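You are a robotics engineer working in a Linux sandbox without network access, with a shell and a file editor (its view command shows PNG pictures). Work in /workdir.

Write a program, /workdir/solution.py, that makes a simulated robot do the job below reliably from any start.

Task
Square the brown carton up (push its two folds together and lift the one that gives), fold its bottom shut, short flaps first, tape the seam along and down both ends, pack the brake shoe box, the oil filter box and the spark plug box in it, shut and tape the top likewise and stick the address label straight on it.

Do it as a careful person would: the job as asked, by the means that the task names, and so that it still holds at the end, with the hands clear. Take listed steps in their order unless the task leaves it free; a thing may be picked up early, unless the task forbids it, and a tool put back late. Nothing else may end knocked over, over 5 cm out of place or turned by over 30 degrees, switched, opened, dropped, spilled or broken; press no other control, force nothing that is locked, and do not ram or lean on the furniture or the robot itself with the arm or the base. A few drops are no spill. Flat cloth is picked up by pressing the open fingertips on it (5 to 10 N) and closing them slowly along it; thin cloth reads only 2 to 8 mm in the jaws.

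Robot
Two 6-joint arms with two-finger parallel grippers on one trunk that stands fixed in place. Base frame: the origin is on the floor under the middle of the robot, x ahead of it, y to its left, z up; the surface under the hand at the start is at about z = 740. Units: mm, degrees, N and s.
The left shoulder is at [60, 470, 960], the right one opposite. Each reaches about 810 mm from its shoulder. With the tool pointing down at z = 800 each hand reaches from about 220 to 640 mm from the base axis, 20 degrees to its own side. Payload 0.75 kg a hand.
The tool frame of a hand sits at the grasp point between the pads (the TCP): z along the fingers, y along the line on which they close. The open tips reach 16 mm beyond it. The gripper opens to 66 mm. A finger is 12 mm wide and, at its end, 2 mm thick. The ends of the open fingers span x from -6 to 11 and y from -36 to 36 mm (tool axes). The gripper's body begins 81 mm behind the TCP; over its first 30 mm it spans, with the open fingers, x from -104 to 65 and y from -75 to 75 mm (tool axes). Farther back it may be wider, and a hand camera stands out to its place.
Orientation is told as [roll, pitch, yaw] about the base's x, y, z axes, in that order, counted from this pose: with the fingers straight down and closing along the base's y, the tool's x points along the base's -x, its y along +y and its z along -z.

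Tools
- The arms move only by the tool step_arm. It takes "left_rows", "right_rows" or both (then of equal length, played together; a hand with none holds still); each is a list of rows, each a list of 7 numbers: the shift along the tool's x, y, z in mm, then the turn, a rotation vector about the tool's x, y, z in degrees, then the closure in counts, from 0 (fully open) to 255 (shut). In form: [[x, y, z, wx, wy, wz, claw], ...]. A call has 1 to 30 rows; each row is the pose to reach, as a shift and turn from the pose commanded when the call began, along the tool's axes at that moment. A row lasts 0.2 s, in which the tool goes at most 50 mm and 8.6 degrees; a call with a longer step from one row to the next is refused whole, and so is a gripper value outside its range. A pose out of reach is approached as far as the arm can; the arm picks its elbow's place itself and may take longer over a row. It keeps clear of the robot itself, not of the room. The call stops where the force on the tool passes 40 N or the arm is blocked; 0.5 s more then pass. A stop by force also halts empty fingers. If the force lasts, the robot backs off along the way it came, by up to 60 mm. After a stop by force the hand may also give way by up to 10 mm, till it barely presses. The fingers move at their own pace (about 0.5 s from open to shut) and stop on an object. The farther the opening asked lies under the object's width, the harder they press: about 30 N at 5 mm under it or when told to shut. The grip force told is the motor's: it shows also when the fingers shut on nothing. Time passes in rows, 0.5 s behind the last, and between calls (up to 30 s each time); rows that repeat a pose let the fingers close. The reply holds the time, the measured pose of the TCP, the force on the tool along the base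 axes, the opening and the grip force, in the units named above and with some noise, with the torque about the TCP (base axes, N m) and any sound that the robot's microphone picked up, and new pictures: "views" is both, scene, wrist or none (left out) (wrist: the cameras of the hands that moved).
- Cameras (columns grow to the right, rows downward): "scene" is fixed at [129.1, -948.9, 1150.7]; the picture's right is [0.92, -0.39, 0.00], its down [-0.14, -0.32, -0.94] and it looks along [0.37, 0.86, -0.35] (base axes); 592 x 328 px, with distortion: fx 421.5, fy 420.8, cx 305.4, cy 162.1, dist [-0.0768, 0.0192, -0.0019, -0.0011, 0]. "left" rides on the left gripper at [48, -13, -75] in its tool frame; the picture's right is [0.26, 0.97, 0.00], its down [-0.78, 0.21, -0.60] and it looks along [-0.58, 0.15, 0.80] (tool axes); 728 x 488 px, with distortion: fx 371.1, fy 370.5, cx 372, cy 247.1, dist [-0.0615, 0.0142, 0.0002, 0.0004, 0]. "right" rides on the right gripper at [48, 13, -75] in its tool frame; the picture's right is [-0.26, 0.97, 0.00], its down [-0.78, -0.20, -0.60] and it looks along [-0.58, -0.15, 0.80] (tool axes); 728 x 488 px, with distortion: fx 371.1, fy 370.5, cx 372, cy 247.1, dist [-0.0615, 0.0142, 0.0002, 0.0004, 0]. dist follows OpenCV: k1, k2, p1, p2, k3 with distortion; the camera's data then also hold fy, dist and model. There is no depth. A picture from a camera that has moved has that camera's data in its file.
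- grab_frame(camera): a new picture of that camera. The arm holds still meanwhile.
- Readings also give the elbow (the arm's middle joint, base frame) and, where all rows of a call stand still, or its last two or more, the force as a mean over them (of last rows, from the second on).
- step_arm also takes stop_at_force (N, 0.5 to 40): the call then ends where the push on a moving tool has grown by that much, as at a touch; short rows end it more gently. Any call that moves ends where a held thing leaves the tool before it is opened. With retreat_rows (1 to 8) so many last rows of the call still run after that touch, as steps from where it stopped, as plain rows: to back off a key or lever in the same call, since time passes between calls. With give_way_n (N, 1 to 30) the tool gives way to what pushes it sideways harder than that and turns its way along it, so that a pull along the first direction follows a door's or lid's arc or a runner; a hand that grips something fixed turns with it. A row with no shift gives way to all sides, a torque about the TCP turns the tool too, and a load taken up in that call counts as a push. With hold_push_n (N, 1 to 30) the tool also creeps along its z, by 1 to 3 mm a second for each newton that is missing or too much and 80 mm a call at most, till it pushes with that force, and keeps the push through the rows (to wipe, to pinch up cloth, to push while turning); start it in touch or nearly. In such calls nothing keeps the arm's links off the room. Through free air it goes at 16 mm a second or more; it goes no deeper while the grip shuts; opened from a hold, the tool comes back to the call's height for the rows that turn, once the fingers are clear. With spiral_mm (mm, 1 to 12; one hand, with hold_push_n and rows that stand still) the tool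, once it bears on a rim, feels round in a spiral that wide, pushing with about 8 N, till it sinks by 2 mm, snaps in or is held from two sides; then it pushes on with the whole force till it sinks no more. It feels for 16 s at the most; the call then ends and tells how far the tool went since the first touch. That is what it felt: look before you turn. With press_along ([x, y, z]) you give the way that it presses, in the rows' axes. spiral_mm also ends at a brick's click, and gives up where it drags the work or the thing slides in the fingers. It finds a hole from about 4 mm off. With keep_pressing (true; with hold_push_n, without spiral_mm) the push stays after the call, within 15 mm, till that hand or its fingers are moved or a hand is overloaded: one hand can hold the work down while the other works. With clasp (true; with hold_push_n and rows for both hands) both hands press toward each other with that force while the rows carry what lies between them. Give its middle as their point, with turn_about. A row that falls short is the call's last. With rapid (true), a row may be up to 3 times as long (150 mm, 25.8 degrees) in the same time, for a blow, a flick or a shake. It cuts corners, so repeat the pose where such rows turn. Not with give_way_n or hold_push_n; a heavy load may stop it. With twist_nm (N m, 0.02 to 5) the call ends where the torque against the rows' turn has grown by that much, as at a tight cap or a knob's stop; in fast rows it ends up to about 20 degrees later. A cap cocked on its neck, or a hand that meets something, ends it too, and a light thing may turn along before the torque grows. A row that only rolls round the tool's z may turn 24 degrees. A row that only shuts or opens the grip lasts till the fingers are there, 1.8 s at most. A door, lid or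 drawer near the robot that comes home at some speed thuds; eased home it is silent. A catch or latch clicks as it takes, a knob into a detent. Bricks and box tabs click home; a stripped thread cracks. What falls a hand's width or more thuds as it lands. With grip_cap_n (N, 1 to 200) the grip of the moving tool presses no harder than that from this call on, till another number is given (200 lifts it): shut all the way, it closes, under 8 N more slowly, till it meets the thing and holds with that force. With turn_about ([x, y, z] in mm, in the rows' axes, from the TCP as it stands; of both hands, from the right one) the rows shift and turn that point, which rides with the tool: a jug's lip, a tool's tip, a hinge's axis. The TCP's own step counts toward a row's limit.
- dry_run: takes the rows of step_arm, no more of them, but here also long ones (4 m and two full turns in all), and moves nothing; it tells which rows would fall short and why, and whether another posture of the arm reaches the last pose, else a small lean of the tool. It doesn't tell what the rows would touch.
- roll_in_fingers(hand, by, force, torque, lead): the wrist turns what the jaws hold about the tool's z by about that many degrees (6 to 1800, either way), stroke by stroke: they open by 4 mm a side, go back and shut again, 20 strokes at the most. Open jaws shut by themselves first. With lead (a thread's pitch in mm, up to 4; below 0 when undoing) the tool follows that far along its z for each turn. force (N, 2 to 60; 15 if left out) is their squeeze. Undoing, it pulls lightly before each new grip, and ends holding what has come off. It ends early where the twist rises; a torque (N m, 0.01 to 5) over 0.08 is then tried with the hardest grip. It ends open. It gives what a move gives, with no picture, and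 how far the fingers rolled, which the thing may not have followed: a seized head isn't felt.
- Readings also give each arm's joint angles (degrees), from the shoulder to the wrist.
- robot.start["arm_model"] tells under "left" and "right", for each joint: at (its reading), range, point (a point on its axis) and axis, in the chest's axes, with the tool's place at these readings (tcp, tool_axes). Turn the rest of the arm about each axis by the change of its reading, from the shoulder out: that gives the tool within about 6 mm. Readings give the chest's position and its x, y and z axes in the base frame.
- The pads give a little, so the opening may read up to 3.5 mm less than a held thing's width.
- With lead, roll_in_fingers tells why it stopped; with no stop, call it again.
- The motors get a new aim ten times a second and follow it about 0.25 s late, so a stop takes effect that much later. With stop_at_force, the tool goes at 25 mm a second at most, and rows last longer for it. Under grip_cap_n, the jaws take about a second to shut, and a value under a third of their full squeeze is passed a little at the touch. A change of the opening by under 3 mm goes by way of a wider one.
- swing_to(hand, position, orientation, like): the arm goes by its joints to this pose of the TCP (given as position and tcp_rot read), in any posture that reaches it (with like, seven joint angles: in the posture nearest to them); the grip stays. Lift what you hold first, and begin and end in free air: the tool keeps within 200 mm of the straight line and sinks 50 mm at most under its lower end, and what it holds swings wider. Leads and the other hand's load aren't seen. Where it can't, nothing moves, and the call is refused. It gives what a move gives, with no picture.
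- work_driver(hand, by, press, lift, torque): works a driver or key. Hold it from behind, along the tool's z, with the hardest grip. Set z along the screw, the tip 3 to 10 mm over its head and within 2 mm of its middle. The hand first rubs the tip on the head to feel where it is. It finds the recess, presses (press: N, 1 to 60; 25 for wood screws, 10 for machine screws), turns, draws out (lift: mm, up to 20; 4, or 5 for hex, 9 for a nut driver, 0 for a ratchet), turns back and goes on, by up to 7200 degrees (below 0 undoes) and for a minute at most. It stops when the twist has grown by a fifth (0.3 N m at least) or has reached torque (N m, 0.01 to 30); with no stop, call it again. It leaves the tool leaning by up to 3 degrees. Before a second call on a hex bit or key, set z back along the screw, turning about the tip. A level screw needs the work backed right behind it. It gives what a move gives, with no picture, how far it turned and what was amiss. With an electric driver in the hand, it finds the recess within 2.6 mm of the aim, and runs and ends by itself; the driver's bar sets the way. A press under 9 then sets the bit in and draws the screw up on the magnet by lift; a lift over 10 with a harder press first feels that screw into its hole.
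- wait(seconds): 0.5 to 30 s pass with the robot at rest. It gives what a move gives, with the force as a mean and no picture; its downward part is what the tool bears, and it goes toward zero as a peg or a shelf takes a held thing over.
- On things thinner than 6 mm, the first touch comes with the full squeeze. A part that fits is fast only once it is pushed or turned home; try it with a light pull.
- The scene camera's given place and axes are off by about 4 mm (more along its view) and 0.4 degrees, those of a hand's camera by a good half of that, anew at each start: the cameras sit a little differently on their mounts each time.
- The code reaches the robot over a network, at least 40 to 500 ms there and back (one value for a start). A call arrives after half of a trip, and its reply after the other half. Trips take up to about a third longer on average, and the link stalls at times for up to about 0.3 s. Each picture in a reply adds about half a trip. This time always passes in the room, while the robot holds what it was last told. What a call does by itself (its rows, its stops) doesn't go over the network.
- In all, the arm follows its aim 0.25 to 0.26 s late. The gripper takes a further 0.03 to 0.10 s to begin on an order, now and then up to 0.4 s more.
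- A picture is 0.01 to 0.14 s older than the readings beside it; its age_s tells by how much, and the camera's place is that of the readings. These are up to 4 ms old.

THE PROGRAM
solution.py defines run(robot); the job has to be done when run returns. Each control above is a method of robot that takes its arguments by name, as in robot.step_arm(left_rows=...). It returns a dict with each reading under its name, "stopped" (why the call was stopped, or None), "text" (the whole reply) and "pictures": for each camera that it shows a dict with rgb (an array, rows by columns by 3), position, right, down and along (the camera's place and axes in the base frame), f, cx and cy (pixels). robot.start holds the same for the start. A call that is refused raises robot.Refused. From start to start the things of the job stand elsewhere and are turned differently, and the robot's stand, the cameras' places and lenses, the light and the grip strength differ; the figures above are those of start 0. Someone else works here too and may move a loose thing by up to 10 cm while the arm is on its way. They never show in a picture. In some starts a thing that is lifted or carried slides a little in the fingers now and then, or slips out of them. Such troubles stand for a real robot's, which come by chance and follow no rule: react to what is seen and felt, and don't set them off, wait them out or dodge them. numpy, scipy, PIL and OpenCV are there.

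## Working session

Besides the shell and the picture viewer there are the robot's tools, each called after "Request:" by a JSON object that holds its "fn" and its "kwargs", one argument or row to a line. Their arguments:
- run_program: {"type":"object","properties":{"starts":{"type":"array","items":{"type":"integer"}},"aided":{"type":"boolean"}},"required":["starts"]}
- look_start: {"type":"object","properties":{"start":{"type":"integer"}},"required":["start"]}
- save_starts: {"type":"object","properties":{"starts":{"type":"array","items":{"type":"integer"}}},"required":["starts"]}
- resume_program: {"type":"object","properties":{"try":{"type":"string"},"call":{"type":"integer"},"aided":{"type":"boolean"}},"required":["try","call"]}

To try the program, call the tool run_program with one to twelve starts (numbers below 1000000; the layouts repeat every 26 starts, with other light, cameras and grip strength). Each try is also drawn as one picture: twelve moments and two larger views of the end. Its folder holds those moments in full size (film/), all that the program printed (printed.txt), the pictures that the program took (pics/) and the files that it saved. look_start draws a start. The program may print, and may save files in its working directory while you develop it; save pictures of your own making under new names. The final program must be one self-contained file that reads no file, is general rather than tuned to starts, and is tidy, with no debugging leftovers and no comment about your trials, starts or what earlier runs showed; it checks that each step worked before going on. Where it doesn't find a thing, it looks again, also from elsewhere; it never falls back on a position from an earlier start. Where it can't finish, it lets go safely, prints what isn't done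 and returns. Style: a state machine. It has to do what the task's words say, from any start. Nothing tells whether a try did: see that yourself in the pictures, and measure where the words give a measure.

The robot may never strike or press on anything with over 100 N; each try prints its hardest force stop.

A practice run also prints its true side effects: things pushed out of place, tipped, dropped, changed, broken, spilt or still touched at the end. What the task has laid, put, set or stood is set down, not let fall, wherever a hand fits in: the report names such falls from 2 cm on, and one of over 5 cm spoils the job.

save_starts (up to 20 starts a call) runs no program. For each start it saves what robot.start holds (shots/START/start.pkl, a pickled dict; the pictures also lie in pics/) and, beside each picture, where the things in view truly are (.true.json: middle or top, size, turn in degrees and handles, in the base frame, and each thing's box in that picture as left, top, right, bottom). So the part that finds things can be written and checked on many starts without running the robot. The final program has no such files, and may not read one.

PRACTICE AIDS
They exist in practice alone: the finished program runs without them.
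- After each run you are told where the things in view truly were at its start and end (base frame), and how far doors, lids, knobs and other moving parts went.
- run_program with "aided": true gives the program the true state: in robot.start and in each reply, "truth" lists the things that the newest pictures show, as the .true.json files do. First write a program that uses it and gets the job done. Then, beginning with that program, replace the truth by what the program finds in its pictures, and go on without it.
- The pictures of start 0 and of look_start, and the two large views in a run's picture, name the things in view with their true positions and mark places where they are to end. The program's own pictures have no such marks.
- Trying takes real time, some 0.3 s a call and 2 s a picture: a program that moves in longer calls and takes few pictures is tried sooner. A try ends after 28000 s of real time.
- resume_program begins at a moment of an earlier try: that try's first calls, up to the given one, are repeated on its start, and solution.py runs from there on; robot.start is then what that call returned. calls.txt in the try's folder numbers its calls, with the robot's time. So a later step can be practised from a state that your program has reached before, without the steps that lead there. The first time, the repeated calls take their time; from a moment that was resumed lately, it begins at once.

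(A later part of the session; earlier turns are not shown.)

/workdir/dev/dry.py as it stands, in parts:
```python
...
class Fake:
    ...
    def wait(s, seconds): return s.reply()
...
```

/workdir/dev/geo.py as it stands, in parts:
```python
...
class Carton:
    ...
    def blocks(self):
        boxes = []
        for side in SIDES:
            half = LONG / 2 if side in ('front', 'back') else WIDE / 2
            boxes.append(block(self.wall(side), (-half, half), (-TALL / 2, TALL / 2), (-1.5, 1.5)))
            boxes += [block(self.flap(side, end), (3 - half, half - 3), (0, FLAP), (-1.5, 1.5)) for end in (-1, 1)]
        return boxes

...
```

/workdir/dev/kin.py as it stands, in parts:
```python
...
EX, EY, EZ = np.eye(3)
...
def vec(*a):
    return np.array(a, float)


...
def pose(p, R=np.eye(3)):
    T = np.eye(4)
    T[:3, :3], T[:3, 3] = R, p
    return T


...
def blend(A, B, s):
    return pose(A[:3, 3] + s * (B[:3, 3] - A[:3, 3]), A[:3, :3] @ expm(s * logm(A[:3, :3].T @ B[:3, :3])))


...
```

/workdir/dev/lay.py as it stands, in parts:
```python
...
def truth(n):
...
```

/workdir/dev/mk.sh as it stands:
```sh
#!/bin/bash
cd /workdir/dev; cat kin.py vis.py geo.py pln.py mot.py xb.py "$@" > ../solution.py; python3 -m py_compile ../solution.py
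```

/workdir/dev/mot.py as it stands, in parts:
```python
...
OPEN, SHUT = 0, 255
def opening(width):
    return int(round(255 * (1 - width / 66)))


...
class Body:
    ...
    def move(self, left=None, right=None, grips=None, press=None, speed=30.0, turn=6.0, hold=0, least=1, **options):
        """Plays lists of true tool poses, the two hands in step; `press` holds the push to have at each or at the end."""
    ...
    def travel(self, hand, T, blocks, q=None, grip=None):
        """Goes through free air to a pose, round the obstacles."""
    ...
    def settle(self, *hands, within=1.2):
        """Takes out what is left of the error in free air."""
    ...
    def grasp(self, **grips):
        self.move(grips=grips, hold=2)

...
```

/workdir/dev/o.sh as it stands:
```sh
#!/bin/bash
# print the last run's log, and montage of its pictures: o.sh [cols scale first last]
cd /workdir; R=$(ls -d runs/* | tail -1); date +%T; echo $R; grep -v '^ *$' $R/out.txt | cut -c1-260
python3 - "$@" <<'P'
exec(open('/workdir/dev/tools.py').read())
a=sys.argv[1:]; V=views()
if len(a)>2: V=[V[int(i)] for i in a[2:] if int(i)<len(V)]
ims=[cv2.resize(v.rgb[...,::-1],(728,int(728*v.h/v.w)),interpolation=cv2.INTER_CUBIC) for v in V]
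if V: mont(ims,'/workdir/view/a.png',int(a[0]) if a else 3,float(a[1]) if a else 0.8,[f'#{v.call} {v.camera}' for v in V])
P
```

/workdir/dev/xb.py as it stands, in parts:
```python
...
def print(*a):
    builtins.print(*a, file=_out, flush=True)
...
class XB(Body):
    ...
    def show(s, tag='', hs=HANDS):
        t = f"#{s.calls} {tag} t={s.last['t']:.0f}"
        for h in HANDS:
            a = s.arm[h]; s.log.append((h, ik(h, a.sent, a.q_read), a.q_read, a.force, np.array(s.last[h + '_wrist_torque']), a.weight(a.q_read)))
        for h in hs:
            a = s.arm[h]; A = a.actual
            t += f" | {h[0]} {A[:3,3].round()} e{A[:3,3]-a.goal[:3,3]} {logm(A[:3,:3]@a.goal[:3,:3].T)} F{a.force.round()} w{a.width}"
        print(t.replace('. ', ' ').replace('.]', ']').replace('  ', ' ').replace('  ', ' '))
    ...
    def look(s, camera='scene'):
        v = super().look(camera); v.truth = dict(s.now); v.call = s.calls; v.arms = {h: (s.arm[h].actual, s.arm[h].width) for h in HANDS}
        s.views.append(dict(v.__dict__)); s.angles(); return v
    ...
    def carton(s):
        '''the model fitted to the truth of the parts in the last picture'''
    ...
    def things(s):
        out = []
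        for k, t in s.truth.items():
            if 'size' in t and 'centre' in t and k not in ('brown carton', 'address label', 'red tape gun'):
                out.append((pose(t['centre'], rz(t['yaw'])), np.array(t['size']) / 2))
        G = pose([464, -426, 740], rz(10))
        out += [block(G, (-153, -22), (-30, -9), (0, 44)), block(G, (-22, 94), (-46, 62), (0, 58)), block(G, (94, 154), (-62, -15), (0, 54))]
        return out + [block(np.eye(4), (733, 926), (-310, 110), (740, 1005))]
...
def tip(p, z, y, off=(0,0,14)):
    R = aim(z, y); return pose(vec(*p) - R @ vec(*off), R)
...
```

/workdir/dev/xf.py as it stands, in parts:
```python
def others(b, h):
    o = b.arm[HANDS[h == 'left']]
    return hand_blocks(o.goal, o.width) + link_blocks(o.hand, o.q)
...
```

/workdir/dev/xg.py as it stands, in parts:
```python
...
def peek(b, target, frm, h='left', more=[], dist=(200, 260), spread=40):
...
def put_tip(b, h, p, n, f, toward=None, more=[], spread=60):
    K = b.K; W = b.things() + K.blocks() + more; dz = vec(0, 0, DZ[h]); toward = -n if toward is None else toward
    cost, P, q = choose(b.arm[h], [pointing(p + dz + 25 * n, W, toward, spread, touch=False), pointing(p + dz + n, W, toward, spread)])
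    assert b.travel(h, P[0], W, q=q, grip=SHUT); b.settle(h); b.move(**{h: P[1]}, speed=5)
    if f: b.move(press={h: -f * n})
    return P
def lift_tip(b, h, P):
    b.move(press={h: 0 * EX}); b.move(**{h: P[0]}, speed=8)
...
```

View /workdir/view/a.png

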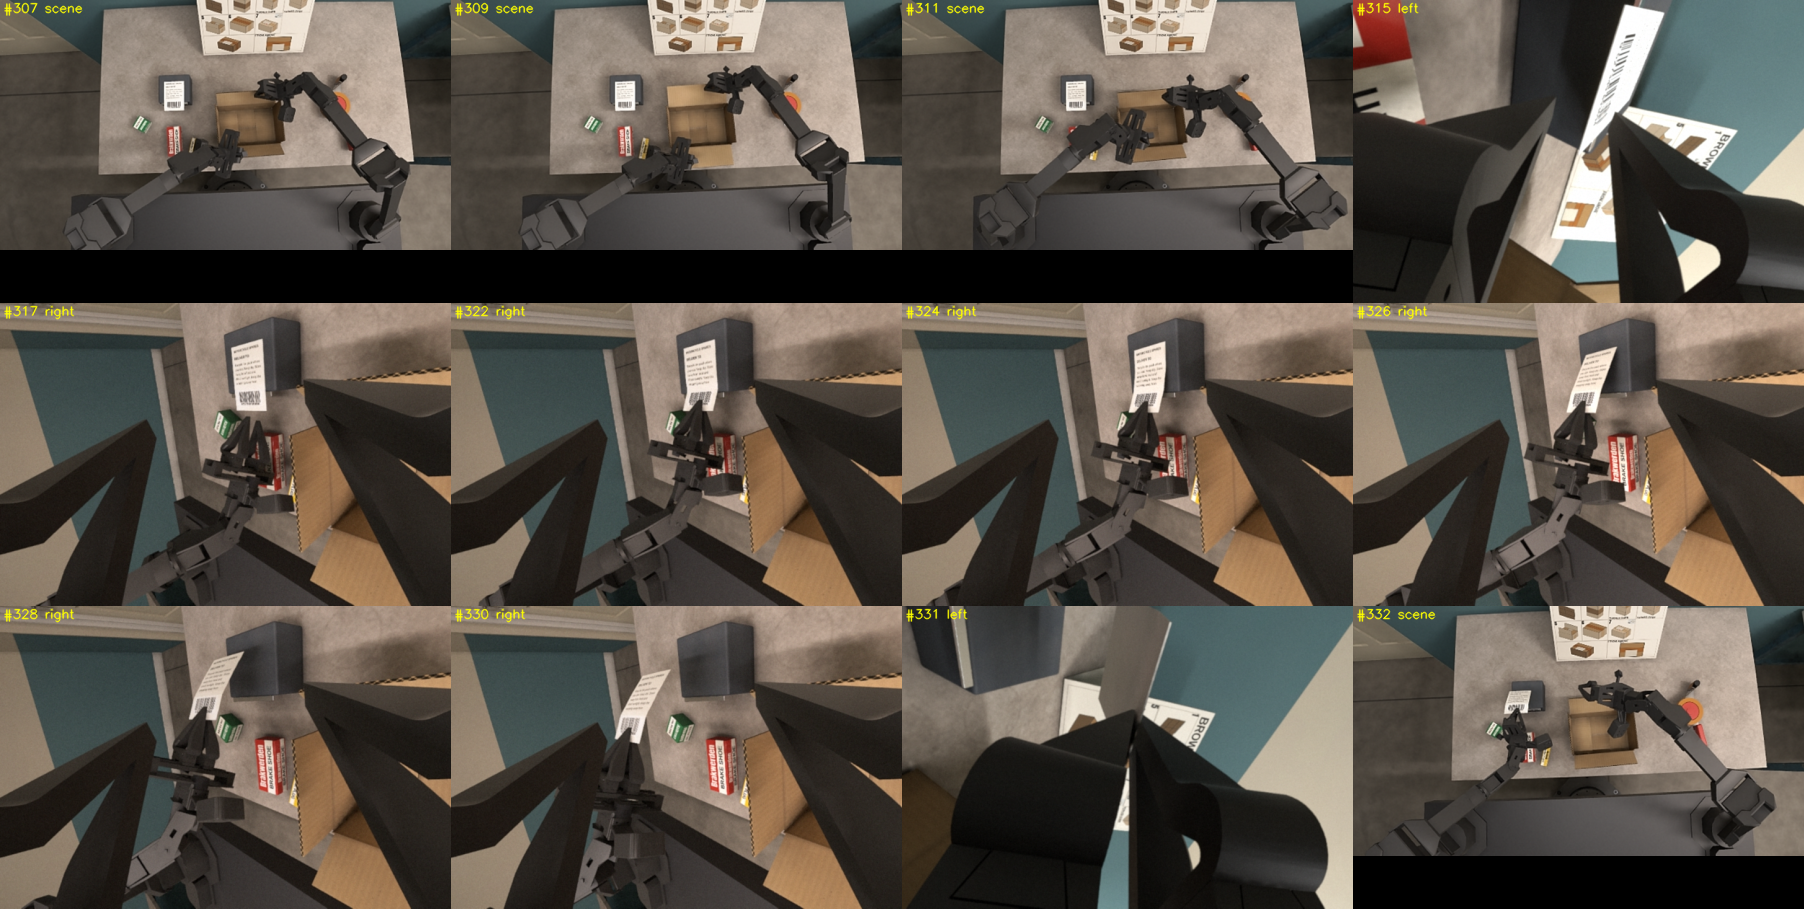

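```bash
cd /workdir
grep -il goal shots/*/pics/*.json | head -3; python3 - <<'E'
import json
d=json.load(open('/workdir/shots/11/pics/000_scene.true.json'))
print(type(d), d.keys() if isinstance(d,dict) else '')
for t in (d if isinstance(d,list) else d['things']):
    if 'flap' not in t['name']: print({k:v for k,v in t.items() if k!='box'})
E
ls view
```

```text
<class 'dict'> dict_keys(['time_s', 'things'])
{'name': 'brown carton', 'centre': [440.0, -25.0, 742.0], 'size': [220.0, 101.0, 4.0], 'yaw': -90.0, 'tilt': 0, 'foot_top_z': [740.0, 743.0]}
{'name': 'brake shoe box', 'centre': [375.0, 225.0, 757.0], 'size': [116.0, 54.0, 34.0], 'yaw': 0.0, 'tilt': 0, 'foot_top_z': [740.0, 774.0]}
{'name': 'brown carton inside', 'top': [395.0, -25.0, 818.0], 'size': [208.0, 138.0], 'yaw': -90.0}
{'name': 'oil filter box', 'centre': [446.0, 360.0, 760.0], 'size': [50.0, 50.0, 40.0], 'yaw': 148.0, 'tilt': 0, 'foot_top_z': [740.0, 780.0]}
{'name': 'spark plug box', 'centre': [341.0, 160.0, 752.0], 'size': [86.0, 24.0, 24.0], 'yaw': 167.0, 'tilt': 0, 'foot_top_z': [740.0, 764.0]}
{'name': 'address label', 'centre': [545.0, 220.0, 815.0], 'size': [76.0, 114.0, 0.0], 'yaw': -90.0, 'tilt': 0, 'foot_top_z': [814.0, 816.0]}
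{'name': 'brown carton back wall', 'centre': [440.0, -175.0, 751.0], 'moves': 'turns', 'axis': [-1.0, 0.0, 0.0], 'pivot': [440.0, -285.0, 749.0], 'now': 178.0, 'shut_open': [90.0, 0.0]}
{'name': 'brown carton left wall', 'centre': [440.0, 10.0, 748.0], 'moves': 'turns', 'axis': [-1.0, 0.0, 0.0], 'pivot': [440.0, -65.0, 749.0], 'now': 2.0, 'shut_open': [90.0, 0.0]}
{'name': 'label feeder', 'centre': [571.0, 220.0, 777.0], 'size': [120.0, 118.0, 75.0], 'yaw': -90.0, 'tilt': 0, 'foot_top_z': [740.0, 815.0]}
{'name': 'red tape gun', 'centre': [464.0, -426.0, 769.0], 'size': [307.0, 125.0, 58.0], 'yaw': 10.0, 'tilt': 0, 'foot_top_z': [740.0, 798.0], 'handles': [[375.0, -459.0, 769.0]]}
a.png
b.png
c.png
fm_left.png
fm_right.png
```

```bash
cd /workdir/dev; cat > e_a.py <<'E'
def exp(b):
    b.look(); K = b.carton(); W = b.things()
    L = b.truth['address label']; c = vec(*L['centre']); d = EX
    def at(x, z, t=25): return tip(c + (x - 57) * d + z * EZ, d * math.cos(math.radians(t)) - EZ * math.sin(math.radians(t)), EZ, (3.5, 0, 15))
    assert b.travel('left', at(-15, 0), W + K.blocks(), grip=opening(26)); b.settle('left')
    b.move(left=at(16, 0), speed=5); b.settle('left'); b.grasp(left=SHUT)
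    b.move(left=[at(20, 50), at(20, 100), at(0, 190)], speed=10)
    d = K.T[:3, 0]; c = K.T[:3, 3] + 52.5 * EZ - 35 * np.cross(EZ, d)
    A = b.left.goal; B = at(16, 75)
    b.move(left=[blend(A, B, s) for s in np.linspace(0, 1, 8)[1:]], speed=15); b.settle('left')
    def rep(t): b.show(t); b.look('right'); print(b.now.get('address label'))
    peek(b, c + 10 * EZ, -EX + 0.5 * EZ - 0.6 * EY, 'right', dist=(200, 260)); print(c)
    for z in (55, 35, 20, 6):
        b.move(left=at(16, z), speed=5); rep(f'z {z}')
    b.grasp(left=opening(12)); rep('open')
    for x in (5, -10, -40):
        b.move(left=at(x, 8 + (16 - x) / 4), speed=4); rep(f'x {x}')
    b.wait(3); rep('waited'); b.look()
E
python3 ck.py 46 277; ./mk.sh ck_state.py xs.py xc.py xf.py xg.py e_a.py && python3 dry.py 11; grep -v "^#\|^  \|^{" /tmp/dry/out.txt | cut -c1-200
```

```text
/workdir/runs/046_start11
DRY: FAIL 
  File "<string>", line 789, in run
  File "<string>", line 1061, in exp
  File "<string>", line 570, in move
Trouble: the left arm does not reach [ 430.   98. 1005.] [  65.    0. -137.] [ -44.3    6.1  116.6  197.2    8.  -106. ]
Traceback (most recent call last):
Trouble: the left arm does not reach [ 430.   98. 1005.] [  65.    0. -137.] [ -44.3    6.1  116.6  197.2    8.  -106. ]
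```

Request:
{"fn": "resume_program", "kwargs": {
  "try": "046_start11",
  "call": 277,
  "aided": true
}}

```text
start 11: the program ran to its end; ended at 489 s after 10 calls; force stops 0; side effects: pk label is still touched; picture: runs/048_start11/film.png
truly, at the start (base frame, mm): brown carton middle [440.0, -25.0, 742.0], turned -90.0 degrees; brake shoe box middle [375.0, 225.0, 757.0], turned 0.0 degrees; brown carton inside top [395.0, -25.0, 818.0], turned -90.0 degrees; oil filter box middle [446.0, 360.0, 760.0], turned 148.0 degrees; spark plug box middle [341.0, 160.0, 752.0], turned 167.0 degrees; address label middle [545.0, 220.0, 815.0], turned -90.0 degrees; brown carton front bottom flap middle [351.0, -25.0, 742.0], turned to 0.0 degrees (shut 90.0, open 0.0); brown carton back bottom flap middle [351.0, -175.0, 751.0], turned to 0.0 degrees (shut 90.0, open 0.0); brown carton left bottom flap middle [355.0, 10.0, 748.0], turned to 0.0 degrees (shut 90.0, open 0.0); brown carton back wall middle [440.0, -175.0, 751.0], turned to 178.0 degrees (shut 90.0, open 0.0); brown carton left wall middle [440.0, 10.0, 748.0], turned to 2.0 degrees (shut 90.0, open 0.0); label feeder middle [571.0, 220.0, 777.0], turned -90.0 degrees; brown carton front top flap middle [529.0, -25.0, 742.0], turned to 0.0 degrees (shut 90.0, open 0.0); brown carton left top flap middle [525.0, 10.0, 748.0], turned to 0.0 degrees (shut 90.0, open 0.0); brown carton back top flap middle [529.0, -175.0, 751.0], turned to 0.0 degrees (shut 90.0, open 0.0); red tape gun middle [464.0, -426.0, 769.0], turned 10.0 degrees
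truly, at the end (base frame, mm): brown carton middle [352.0, -64.0, 866.0], turned -89.0 degrees; brake shoe box middle [373.0, 231.0, 757.0], turned 2.0 degrees; brown carton inside top [429.0, -63.0, 911.0], turned -89.0 degrees; oil filter box middle [446.0, 360.0, 760.0], turned 148.0 degrees; spark plug box middle [341.0, 160.0, 752.0], turned 167.0 degrees; address label middle [519.0, 222.0, 978.0], turned -90.0 degrees; brown carton right wall middle [430.0, -176.0, 866.0], turned to 89.1 degrees (shut 90.0, open 0.0); brown carton right bottom flap middle [430.0, -138.0, 913.0], turned to 89.6 degrees (shut 90.0, open 0.0); brown carton right top flap middle [430.0, -176.0, 782.0], turned to -0.0 degrees (shut 90.0, open 0.0); brown carton back bottom flap middle [468.0, -65.0, 918.0], turned to 88.9 degrees (shut 90.0, open 0.0); brown carton front bottom flap middle [390.0, -64.0, 918.0], turned to 88.4 degrees (shut 90.0, open 0.0); brown carton back wall middle [506.0, -65.0, 866.0], turned to 90.9 degrees (shut 90.0, open 0.0); brown carton front top flap middle [353.0, -64.0, 778.0], turned to 0.8 degrees (shut 90.0, open 0.0); brown carton left bottom flap middle [428.0, 9.0, 913.0], turned to 89.6 degrees (shut 90.0, open 0.0); red tape gun middle [456.0, -432.0, 769.0], turned 10.0 degrees; label feeder middle [571.0, 220.0, 777.0], turned -90.0 degrees
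truly, parts that move: brown carton front bottom flap turns from 90 (shut) to 0 (open) degrees: 0 at the start, 0 to 88.6 on the way, 88.4 at the end; brown carton back bottom flap turns from 90 (shut) to 0 (open) degrees: 0 at the start, 0 to 89 on the way, 88.9 at the end; brown carton left bottom flap turns from 90 (shut) to 0 (open) degrees: 0 at the start, 0 to 89.6 on the way, 89.6 at the end; brown carton back wall turns from 90 (shut) to 0 (open) degrees: 178 at the start, 90.9 to 178 on the way, 90.9 at the end; brown carton left wall turns from 90 (shut) to 0 (open) degrees: 2 at the start, 2 to 2 on the way, 2 at the end; brown carton front top flap turns from 90 (shut) to 0 (open) degrees: 0 at the start, 0 to 1 on the way, 0.8 at the end; brown carton left top flap turns from 90 (shut) to 0 (open) degrees: 0 at the start, 0 to 0 on the way, 0 at the end; brown carton back top flap turns from 90 (shut) to 0 (open) degrees: 0 at the start, 0 to 0 on the way, 0 at the end
```

```bash
cd /workdir; dev/o.sh 4 0.62 1 2 3 4 5 6 7 8 9 10 11 | grep -v "bB=" | cut -c1-170 
```

```text
08:55:24
runs/048_start11
     K [429.  -64.4 866.3] X [   1. -100.   -0.] Y [  -0.    0. -100.] res 0.6
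Traceback (most recent call last):
  File "solution.py", line 789, in run
    try: exp(b)
         ~~~^^^
  File "solution.py", line 1061, in exp
    b.move(left=[blend(A, B, s) for s in np.linspace(0, 1, 8)[1:]], speed=15); b.settle('left')
    ~~~~~~^^^^^^^^^^^^^^^^^^^^^^^^^^^^^^^^^^^^^^^^^^^^^^^^^^^^^^^^^^^^^^^^^^^
  File "solution.py", line 570, in move
    raise Trouble(f'the {h} arm does not reach {np.round(T[:3, 3])} {np.round(to_rpy(T[:3, :3]))} {q}')
<run_path>.Trouble: the left arm does not reach [ 430.   98. 1005.] [  65.    0. -137.] [ -44.3    6.1  116.6  197.2    8.  -106. ]
```

View /workdir/view/a.png

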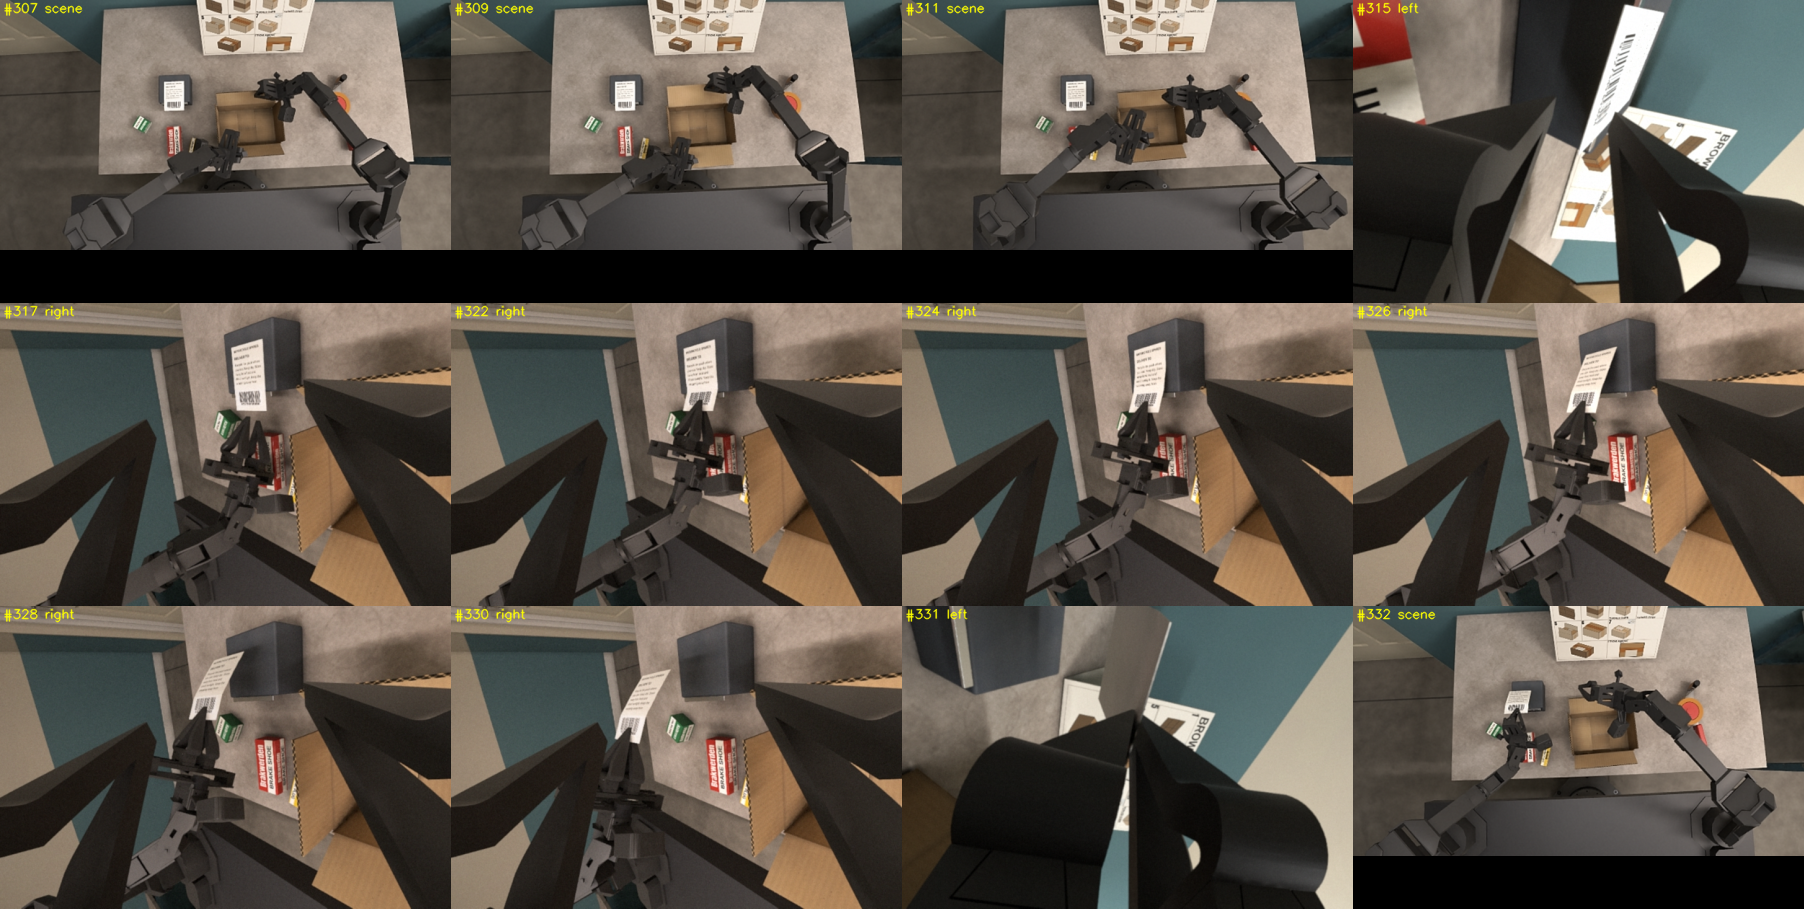

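```bash
cd /workdir/dev; python3 - <<'E'
s=open('e_a.py').read()
i=s.index("    assert b.travel('left', at(-15"); j=s.index("    d = K.T[:3, 0]; c")
s=s[:i]+s[j:]
s=s.replace("    b.move(left=[blend(A, B, s) for s in np.linspace(0, 1, 8)[1:]], speed=15); b.settle('left')","    assert b.travel('left', at(16, 100), W + K.blocks()); b.move(left=B); b.settle('left')")
open('e_a.py','w').write(s)
E
tail -1 ../runs/048*/calls.txt; python3 ck.py 48 287; ./mk.sh ck_state.py xs.py xc.py xf.py xg.py e_a.py && python3 dry.py 11; grep -v "^#\|^  \|^{" /tmp/dry/out.txt | cut -c1-200
```

```text
287 489.3 s step_arm
/workdir/runs/048_start11
DRY: ok
peek 0.7011085458613393
[394.  -64.7 918.8]
```

Request:
{"fn": "resume_program", "kwargs": {
  "try": "048_start11",
  "call": 287,
  "aided": true
}}

```text
start 11: the program ran to its end; ended at 523 s after 27 calls; force stops 0; side effects: pk label is still touched; picture: runs/049_start11/film.png
truly, at the start (base frame, mm): brown carton middle [440.0, -25.0, 742.0], turned -90.0 degrees; brake shoe box middle [375.0, 225.0, 757.0], turned 0.0 degrees; brown carton inside top [395.0, -25.0, 818.0], turned -90.0 degrees; oil filter box middle [446.0, 360.0, 760.0], turned 148.0 degrees; spark plug box middle [341.0, 160.0, 752.0], turned 167.0 degrees; address label middle [545.0, 220.0, 815.0], turned -90.0 degrees; brown carton front bottom flap middle [351.0, -25.0, 742.0], turned to 0.0 degrees (shut 90.0, open 0.0); brown carton back bottom flap middle [351.0, -175.0, 751.0], turned to 0.0 degrees (shut 90.0, open 0.0); brown carton left bottom flap middle [355.0, 10.0, 748.0], turned to 0.0 degrees (shut 90.0, open 0.0); brown carton back wall middle [440.0, -175.0, 751.0], turned to 178.0 degrees (shut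 90.0, open 0.0); brown carton left wall middle [440.0, 10.0, 748.0], turned to 2.0 degrees (shut 90.0, open 0.0); label feeder middle [571.0, 220.0, 777.0], turned -90.0 degrees; brown carton front top flap middle [529.0, -25.0, 742.0], turned to 0.0 degrees (shut 90.0, open 0.0); brown carton left top flap middle [525.0, 10.0, 748.0], turned to 0.0 degrees (shut 90.0, open 0.0); brown carton back top flap middle [529.0, -175.0, 751.0], turned to 0.0 degrees (shut 90.0, open 0.0); red tape gun middle [464.0, -426.0, 769.0], turned 10.0 degrees
truly, at the end (base frame, mm): brown carton middle [337.0, 4.0, 866.0], turned -106.0 degrees; brake shoe box middle [373.0, 231.0, 757.0], turned 2.0 degrees; brown carton inside top [411.0, -17.0, 911.0], turned -106.0 degrees; oil filter box middle [446.0, 360.0, 760.0], turned 148.0 degrees; spark plug box middle [341.0, 160.0, 752.0], turned 167.0 degrees; address label middle [376.0, -9.0, 931.0], turned 163.0 degrees; brown carton left bottom flap middle [430.0, 53.0, 913.0], turned to 89.6 degrees (shut 90.0, open 0.0); brown carton front bottom flap middle [374.0, -7.0, 918.0], turned to 88.3 degrees (shut 90.0, open 0.0); brown carton back bottom flap middle [448.0, -29.0, 918.0], turned to 88.7 degrees (shut 90.0, open 0.0); brown carton left wall middle [441.0, 90.0, 866.0], turned to 89.1 degrees (shut 90.0, open 0.0); brown carton right bottom flap middle [391.0, -89.0, 913.0], turned to 89.6 degrees (shut 90.0, open 0.0); brown carton right wall middle [381.0, -126.0, 866.0], turned to 89.1 degrees (shut 90.0, open 0.0); brown carton back wall middle [484.0, -40.0, 866.0], turned to 90.9 degrees (shut 90.0, open 0.0); brown carton front top flap middle [337.0, 4.0, 778.0], turned to 0.8 degrees (shut 90.0, open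 0.0); brown carton right top flap middle [381.0, -126.0, 782.0], turned to -0.0 degrees (shut 90.0, open 0.0); label feeder middle [571.0, 220.0, 777.0], turned -90.0 degrees
truly, parts that move: brown carton front bottom flap turns from 90 (shut) to 0 (open) degrees: 0 at the start, 0 to 88.4 on the way, 88.3 at the end; brown carton back bottom flap turns from 90 (shut) to 0 (open) degrees: 0 at the start, 0 to 88.9 on the way, 88.7 at the end; brown carton left bottom flap turns from 90 (shut) to 0 (open) degrees: 0 at the start, 0 to 89.6 on the way, 89.6 at the end; brown carton back wall turns from 90 (shut) to 0 (open) degrees: 178 at the start, 90.9 to 178 on the way, 90.9 at the end; brown carton left wall turns from 90 (shut) to 0 (open) degrees: 2 at the start, 2 to 89.1 on the way, 89.1 at the end; brown carton front top flap turns from 90 (shut) to 0 (open) degrees: 0 at the start, 0 to 0.8 on the way, 0.8 at the end; brown carton left top flap turns from 90 (shut) to 0 (open) degrees: 0 at the start, 0 to 0 on the way, 0 at the end; brown carton back top flap turns from 90 (shut) to 0 (open) degrees: 0 at the start, 0 to 0 on the way, 0 at the end
```

```bash
cd /workdir; dev/o.sh 4 0.62 1 2 3 4 5 6 7 8 9 10 11 | grep -v "bB=" | cut -c1-170 
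```

```text
08:58:24
runs/049_start11
     K [429.  -64.4 866.3] X [   1. -100.    0.] Y [  -0.   -0. -100.] res 0.6
peek 0.70112441392572
[394.  -64.8 918.8]
#296 z 55 t=504 | l [391 -11 982] e[ 0.6 -1.2 1.8] [-0.2 0.1 0 ] F[ 1 -1 4] w0.0 | r [ 336 -129 1002] e[4.3 2.8 7.4] [ 0.7 -0.9 -0.3] F[6 5 1] w66.0
{'name': 'address label', 'centre': [395.0, -58.0, 951.0], 'size': [76.0, 114.0, 0.0], 'yaw': -180.0, 'tilt': 36, 'foot_top_z': [920.0, 982.0]}
#298 z 35 t=506 | l [390 -11 962] e[-0 -0.7 2 ] [-0.2 0.1 -0.1] F[ 1 -1 4] w0.0 | r [ 336 -130 1002] e[4.1 2.7 7.3] [ 0.6 -1 -0.2] F[ 5 4 -1] w66.0
{'name': 'address label', 'centre': [394.0, -64.0, 941.0], 'size': [76.0, 114.0, 0.0], 'yaw': -180.0, 'tilt': 23, 'foot_top_z': [920.0, 963.0]}
#300 z 20 t=508 | l [390 -11 948] e[-0.1 -0.8 2.5] [-0.2 0.1 -0.2] F[ 1 -1 3] w0.0 | r [ 336 -130 1002] e[3.9 2.5 7.2] [ 0.6 -1 -0.1] F[ 7 4 -2] w66.0
{'name': 'address label', 'centre': [394.0, -65.0, 934.0], 'size': [76.0, 114.0, 0.0], 'yaw': -180.0, 'tilt': 14, 'foot_top_z': [920.0, 949.0]}
#302 z 6 t=510 | l [391 -11 935] e[ 1.3 -1.1 4.2] [-0.4 -0.2 -0.1] F[ 1 -0 5] w0.0 | r [ 336 -130 1002] e[3.7 2.4 6.9] [ 0.6 -1 -0.1] F[ 5 3 -1] w66.0
{'name': 'address label', 'centre': [396.0, -66.0, 928.0], 'size': [76.0, 114.0, 0.0], 'yaw': -180.0, 'tilt': 1, 'foot_top_z': [919.0, 937.0]}
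#304 open t=512 | l [391 -11 934] e[ 1 -0.7 2.6] [-0.6 0.1 0.2] F[ 1 -1 3] w11.7 | r [ 336 -130 1002] e[3.5 2.4 6.9] [ 0.6 -1 -0.1] F[ 5 3 -1] w66.0
{'name': 'address label', 'centre': [396.0, -65.0, 924.0], 'size': [76.0, 114.0, 0.0], 'yaw': 180.0, 'tilt': 1, 'foot_top_z': [919.0, 930.0]}
#306 x 5 t=513 | l [389 -3 937] e[-1.3 -3.8 1.5] [-0.3 -0.3 -0.5] F[ 6 -7 -3] w12.1 | r [ 336 -130 1002] e[3.4 2.3 6.9] [ 0.6 -1 -0.1] F[ 5 3 -1] w66.0
{'name': 'address label', 'centre': [391.0, -57.0, 926.0], 'size': [76.0, 114.0, 0.0], 'yaw': 178.0, 'tilt': 8, 'foot_top_z': [919.0, 932.0]}
#308 x -10 t=515 | l [388 14 940] e[-2 -2.1 0.1] [-0.2 -0.3 -0.5] F[ 7 -7 -4] w12.1 | r [ 335 -130 1002] e[3.2 2.3 6.9] [ 0.6 -1 -0.1] F[ 4 3 -2] w66.0
{'name': 'address label', 'centre': [385.0, -41.0, 927.0], 'size': [76.0, 114.0, 0.0], 'yaw': 173.0, 'tilt': 9, 'foot_top_z': [919.0, 935.0]}
#310 x -40 t=518 | l [388 43 948] e[-1.2 -2.5 0.9] [-0.3 -0.3 -0.5] F[ 6 -6 -4] w12.1 | r [ 335 -130 1002] e[3.1 2.1 7 ] [ 0.6 -1 -0.1] F[ 3 3 -1] w66.0
{'name': 'address label', 'centre': [377.0, -10.0, 931.0], 'size': [76.0, 114.0, 0.0], 'yaw': 164.0, 'tilt': 16, 'foot_top_z': [919.0, 942.0]}
#312 waited t=522 | l [388 44 947] e[-1.8 -1.4 0.4] [-0.2 -0.3 -0.6] F[ 6 -6 -3] w12.1 | r [ 335 -130 1002] e[2.8 2.1 7.1] [ 0.6 -1 -0.1] F[ 3 3 -1] w66.0
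{'name': 'address label', 'centre': [376.0, -9.0, 931.0], 'size': [76.0, 114.0, 0.0], 'yaw': 164.0, 'tilt': 16, 'foot_top_z': [919.0, 943.0]}
```

View /workdir/view/a.png

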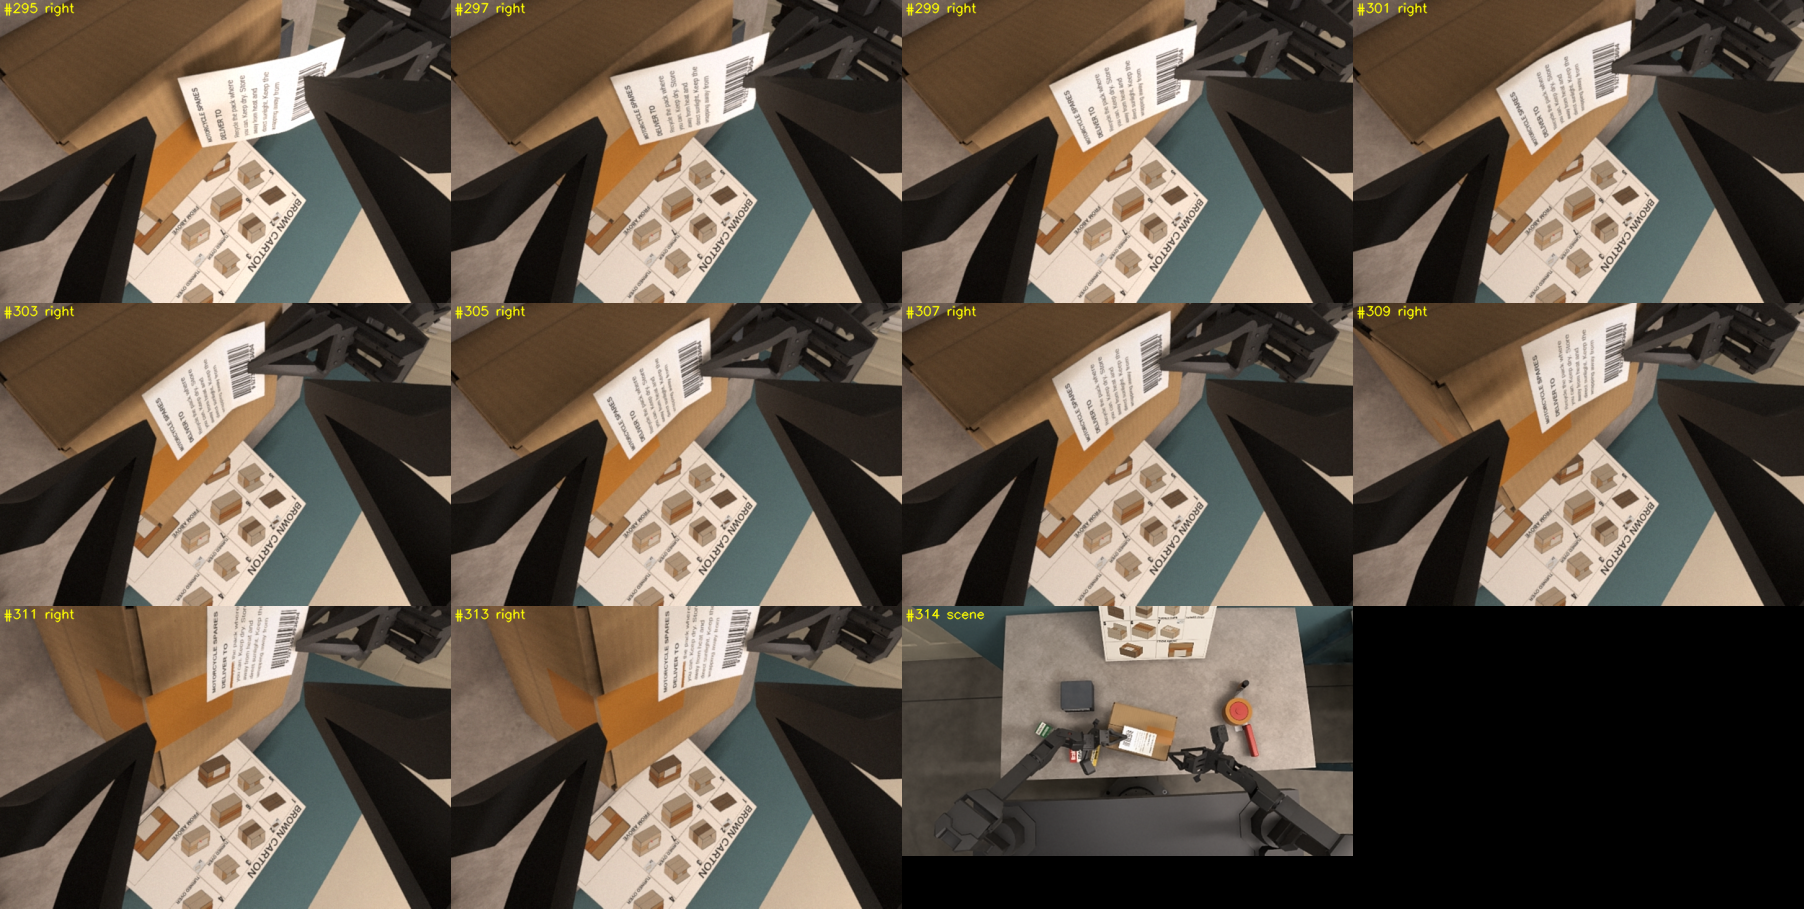

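```bash
cd /workdir/dev; cat > e_a.py <<'E'
def exp(b):
    b.look(); K = b.carton(); W = b.things()
    d = K.T[:3, 0]; c = K.T[:3, 3] + 52.5 * EZ - 35 * np.cross(EZ, d)
    def at(x, z, t=25): return tip(c + (x - 57) * d + z * EZ, d * math.cos(math.radians(t)) - EZ * math.sin(math.radians(t)), EZ, (3.5, 0, 15))
    def rep(t): b.show(t); b.look(); print(b.now.get('address label'))
    P = put_tip(b, 'right', c + 15 * d, EZ, 8, toward=-EZ - d, more=others(b, 'right'), spread=40); rep('pressed')
    for x in (8, 0, -10, -25, -50):
        b.move(left=at(x, 5), speed=4); rep(f'x {x}')
    lift_tip(b, 'right', P); rep('lifted')
    b.move(left=at(-80, 80), speed=10)
    peek(b, c, -EX + 0.3 * EZ + 0.2 * EY, 'left', dist=(150, 200))
    b.move(left=pose([0, 80, 80]) @ b.left.goal)
    P = put_tip(b, 'right', c - 42 * d, EZ, 8, toward=-EZ - d, more=others(b, 'right'), spread=40); rep('pressed'); lift_tip(b, 'right', P); rep('lifted')
    peek(b, c, -EX + 0.3 * EZ + 0.2 * EY, 'left', dist=(150, 200))
E
python3 ck.py 49 305; ./mk.sh ck_state.py xs.py xc.py xf.py xg.py e_a.py && python3 dry.py 11; grep -v "^#\|^  \|^{" /tmp/dry/out.txt | cut -c1-200
```

```text
/workdir/runs/049_start11
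DRY: ok
peek 0.9113400054925505
peek 0.06959190838090218
```

Request:
{"fn": "resume_program", "kwargs": {
  "try": "049_start11",
  "call": 305,
  "aided": true
}}

```text
start 11: the program ran to its end; ended at 562 s after 37 calls; force stops 0; side effects: none; picture: runs/050_start11/film.png
truly, at the start (base frame, mm): brown carton middle [440.0, -25.0, 742.0], turned -90.0 degrees; brake shoe box middle [375.0, 225.0, 757.0], turned 0.0 degrees; brown carton inside top [395.0, -25.0, 818.0], turned -90.0 degrees; oil filter box middle [446.0, 360.0, 760.0], turned 148.0 degrees; spark plug box middle [341.0, 160.0, 752.0], turned 167.0 degrees; address label middle [545.0, 220.0, 815.0], turned -90.0 degrees; brown carton front bottom flap middle [351.0, -25.0, 742.0], turned to 0.0 degrees (shut 90.0, open 0.0); brown carton back bottom flap middle [351.0, -175.0, 751.0], turned to 0.0 degrees (shut 90.0, open 0.0); brown carton left bottom flap middle [355.0, 10.0, 748.0], turned to 0.0 degrees (shut 90.0, open 0.0); brown carton back wall middle [440.0, -175.0, 751.0], turned to 178.0 degrees (shut 90.0, open 0.0); brown carton left wall middle [440.0, 10.0, 748.0], turned to 2.0 degrees (shut 90.0, open 0.0); label feeder middle [571.0, 220.0, 777.0], turned -90.0 degrees; brown carton front top flap middle [529.0, -25.0, 742.0], turned to 0.0 degrees (shut 90.0, open 0.0); brown carton left top flap middle [525.0, 10.0, 748.0], turned to 0.0 degrees (shut 90.0, open 0.0); brown carton back top flap middle [529.0, -175.0, 751.0], turned to 0.0 degrees (shut 90.0, open 0.0); red tape gun middle [464.0, -426.0, 769.0], turned 10.0 degrees
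truly, at the end (base frame, mm): brown carton middle [355.0, -65.0, 866.0], turned -89.0 degrees; brake shoe box middle [373.0, 231.0, 757.0], turned 2.0 degrees; brown carton inside top [432.0, -63.0, 911.0], turned -89.0 degrees; oil filter box middle [446.0, 360.0, 760.0], turned 148.0 degrees; spark plug box middle [341.0, 160.0, 752.0], turned 167.0 degrees; address label middle [397.0, -64.0, 920.0], turned 180.0 degrees; brown carton front bottom flap middle [394.0, -64.0, 918.0], turned to 88.5 degrees (shut 90.0, open 0.0); brown carton left bottom flap middle [431.0, 9.0, 913.0], turned to 89.6 degrees (shut 90.0, open 0.0); brown carton back bottom flap middle [471.0, -65.0, 918.0], turned to 88.6 degrees (shut 90.0, open 0.0); brown carton left wall middle [431.0, 47.0, 866.0], turned to 89.1 degrees (shut 90.0, open 0.0); brown carton back wall middle [509.0, -64.0, 866.0], turned to 90.9 degrees (shut 90.0, open 0.0); brown carton right wall middle [434.0, -176.0, 866.0], turned to 89.1 degrees (shut 90.0, open 0.0); brown carton front top flap middle [355.0, -65.0, 778.0], turned to -0.5 degrees (shut 90.0, open 0.0); label feeder middle [571.0, 220.0, 777.0], turned -90.0 degrees; red tape gun middle [456.0, -432.0, 769.0], turned 10.0 degrees
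truly, parts that move: brown carton front bottom flap turns from 90 (shut) to 0 (open) degrees: 0 at the start, 0 to 88.5 on the way, 88.5 at the end; brown carton back bottom flap turns from 90 (shut) to 0 (open) degrees: 0 at the start, 0 to 88.9 on the way, 88.6 at the end; brown carton left bottom flap turns from 90 (shut) to 0 (open) degrees: 0 at the start, 0 to 89.6 on the way, 89.6 at the end; brown carton back wall turns from 90 (shut) to 0 (open) degrees: 178 at the start, 90.9 to 178 on the way, 90.9 at the end; brown carton left wall turns from 90 (shut) to 0 (open) degrees: 2 at the start, 2 to 89.1 on the way, 89.1 at the end; brown carton front top flap turns from 90 (shut) to 0 (open) degrees: 0 at the start, -0.9 to 0.8 on the way, -0.5 at the end; brown carton left top flap turns from 90 (shut) to 0 (open) degrees: 0 at the start, 0 to 0 on the way, 0 at the end; brown carton back top flap turns from 90 (shut) to 0 (open) degrees: 0 at the start, 0 to 0 on the way, 0 at the end
```

```bash
cd /workdir; dev/o.sh 3 0.7 3 6 7 8 10 11 | grep -v "bB=" | cut -c1-170 
```

```text
09:01:15
runs/050_start11
     K [430.7 -64.5 866.2] X [   2. -100.    0.] Y [  -0.   -0. -100.] res 0.8
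#312 pressed t=522 | l [392 -11 933] e[ 1.6 -0.3 2.4] [-0.7 0.3 0.4] F[1 0 4] w11.6 | r [399 -85 934] e[ 0.3 -0.2 3.5] [ 0 -0.2 0.1] F[ 1 -1 15] w0.0
{'name': 'address label', 'centre': [396.0, -65.0, 924.0], 'size': [76.0, 114.0, 0.0], 'yaw': 180.0, 'tilt': 2, 'foot_top_z': [919.0, 930.0]}
#314 x 8 t=523 | l [389 -5 934] e[-1.7 -2.4 3.6] [-0.7 -0.3 -0.3] F[ 8 -8 -2] w11.9 | r [399 -85 934] e[0.6 0.1 3.5] [ 0.1 -0.2 0.1] F[ 2 -0 15] w0.0
{'name': 'address label', 'centre': [396.0, -64.0, 924.0], 'size': [76.0, 114.0, 0.0], 'yaw': 180.0, 'tilt': 2, 'foot_top_z': [919.0, 928.0]}
#316 x 0 t=525 | l [390 4 934] e[-0.6 -1.3 3.7] [-0.7 -0 -0.1] F[ 7 -7 -3] w12.1 | r [399 -85 934] e[0.8 0.1 3.5] [ 0.2 -0.2 0 ] F[ 1 -1 16] w0.0
{'name': 'address label', 'centre': [396.0, -64.0, 922.0], 'size': [76.0, 114.0, 0.0], 'yaw': 180.0, 'tilt': 2, 'foot_top_z': [919.0, 925.0]}
#318 x -10 t=526 | l [389 12 934] e[-1.7 -3.1 3.6] [-0.7 -0.2 -0.3] F[ 6 -6 -2] w11.9 | r [399 -85 934] e[0.7 0.1 3.5] [ 0.3 -0.2 0 ] F[ 1 -1 16] w0.0
{'name': 'address label', 'centre': [396.0, -64.0, 922.0], 'size': [76.0, 114.0, 0.0], 'yaw': 180.0, 'tilt': 2, 'foot_top_z': [919.0, 925.0]}
#320 x -25 t=528 | l [390 27 934] e[-0.9 -3.9 3.9] [-0.8 -0.1 -0.2] F[ 7 -7 -3] w11.9 | r [399 -85 934] e[ 0.7 -0 3.4] [ 0.4 -0.2 0 ] F[ 3 2 15] w0.0
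{'name': 'address label', 'centre': [396.0, -64.0, 922.0], 'size': [76.0, 114.0, 0.0], 'yaw': 180.0, 'tilt': 2, 'foot_top_z': [919.0, 924.0]}
#322 x -50 t=531 | l [387 53 934] e[-2.7 -2.8 3.8] [-0.3 -0.2 -0.5] F[ 7 -7 -3] w11.9 | r [399 -85 934] e[0.7 0 3.4] [ 0.4 -0.2 -0.1] F[ 3 1 14] w0.0
{'name': 'address label', 'centre': [396.0, -64.0, 921.0], 'size': [76.0, 114.0, 0.0], 'yaw': 180.0, 'tilt': 2, 'foot_top_z': [919.0, 924.0]}
#325 lifted t=534 | l [389 55 934] e[-1.6 -0.8 3.9] [-0.3 -0.2 -0.4] F[ 6 -6 -2] w11.9 | r [398 -87 954] e[-0.7 -1.7 0.1] [-0.6 0.1 -0 ] F[ 1 -1 -4] w0.0
{'name': 'address label', 'centre': [396.0, -64.0, 921.0], 'size': [76.0, 114.0, 0.0], 'yaw': 180.0, 'tilt': 1, 'foot_top_z': [919.0, 923.0]}
peek 0.9113400054925505
#336 pressed t=555 | l [ 286 20 1036] e[-0.7 -0.7 9.9] [-1.5 -0.8 0.5] F[ 2 -8 -2] w66.0 | r [398 -27 933] e[0.6 1 2.7] [ 0.9 0.4 -0.3] F[ 3 4 14] w0.0
{'name': 'address label', 'centre': [398.0, -64.0, 920.0], 'size': [76.0, 114.0, 0.0], 'yaw': 180.0, 'tilt': 1, 'foot_top_z': [919.0, 922.0]}
#339 lifted t=559 | l [ 286 20 1036] e[-0.5 -0.3 10.2] [-1.5 -0.8 0.5] F[-0 -8 -2] w66.0 | r [399 -30 951] e[ 0.8 -2.3 -3.3] [-0.4 0.5 -0.6] F[ 0 -0 -6] w0.0
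{'name': 'address label', 'centre': [397.0, -64.0, 920.0], 'size': [76.0, 114.0, 0.0], 'yaw': 180.0, 'tilt': 1, 'foot_top_z': [919.0, 922.0]}
peek 0.06959190838090218
```

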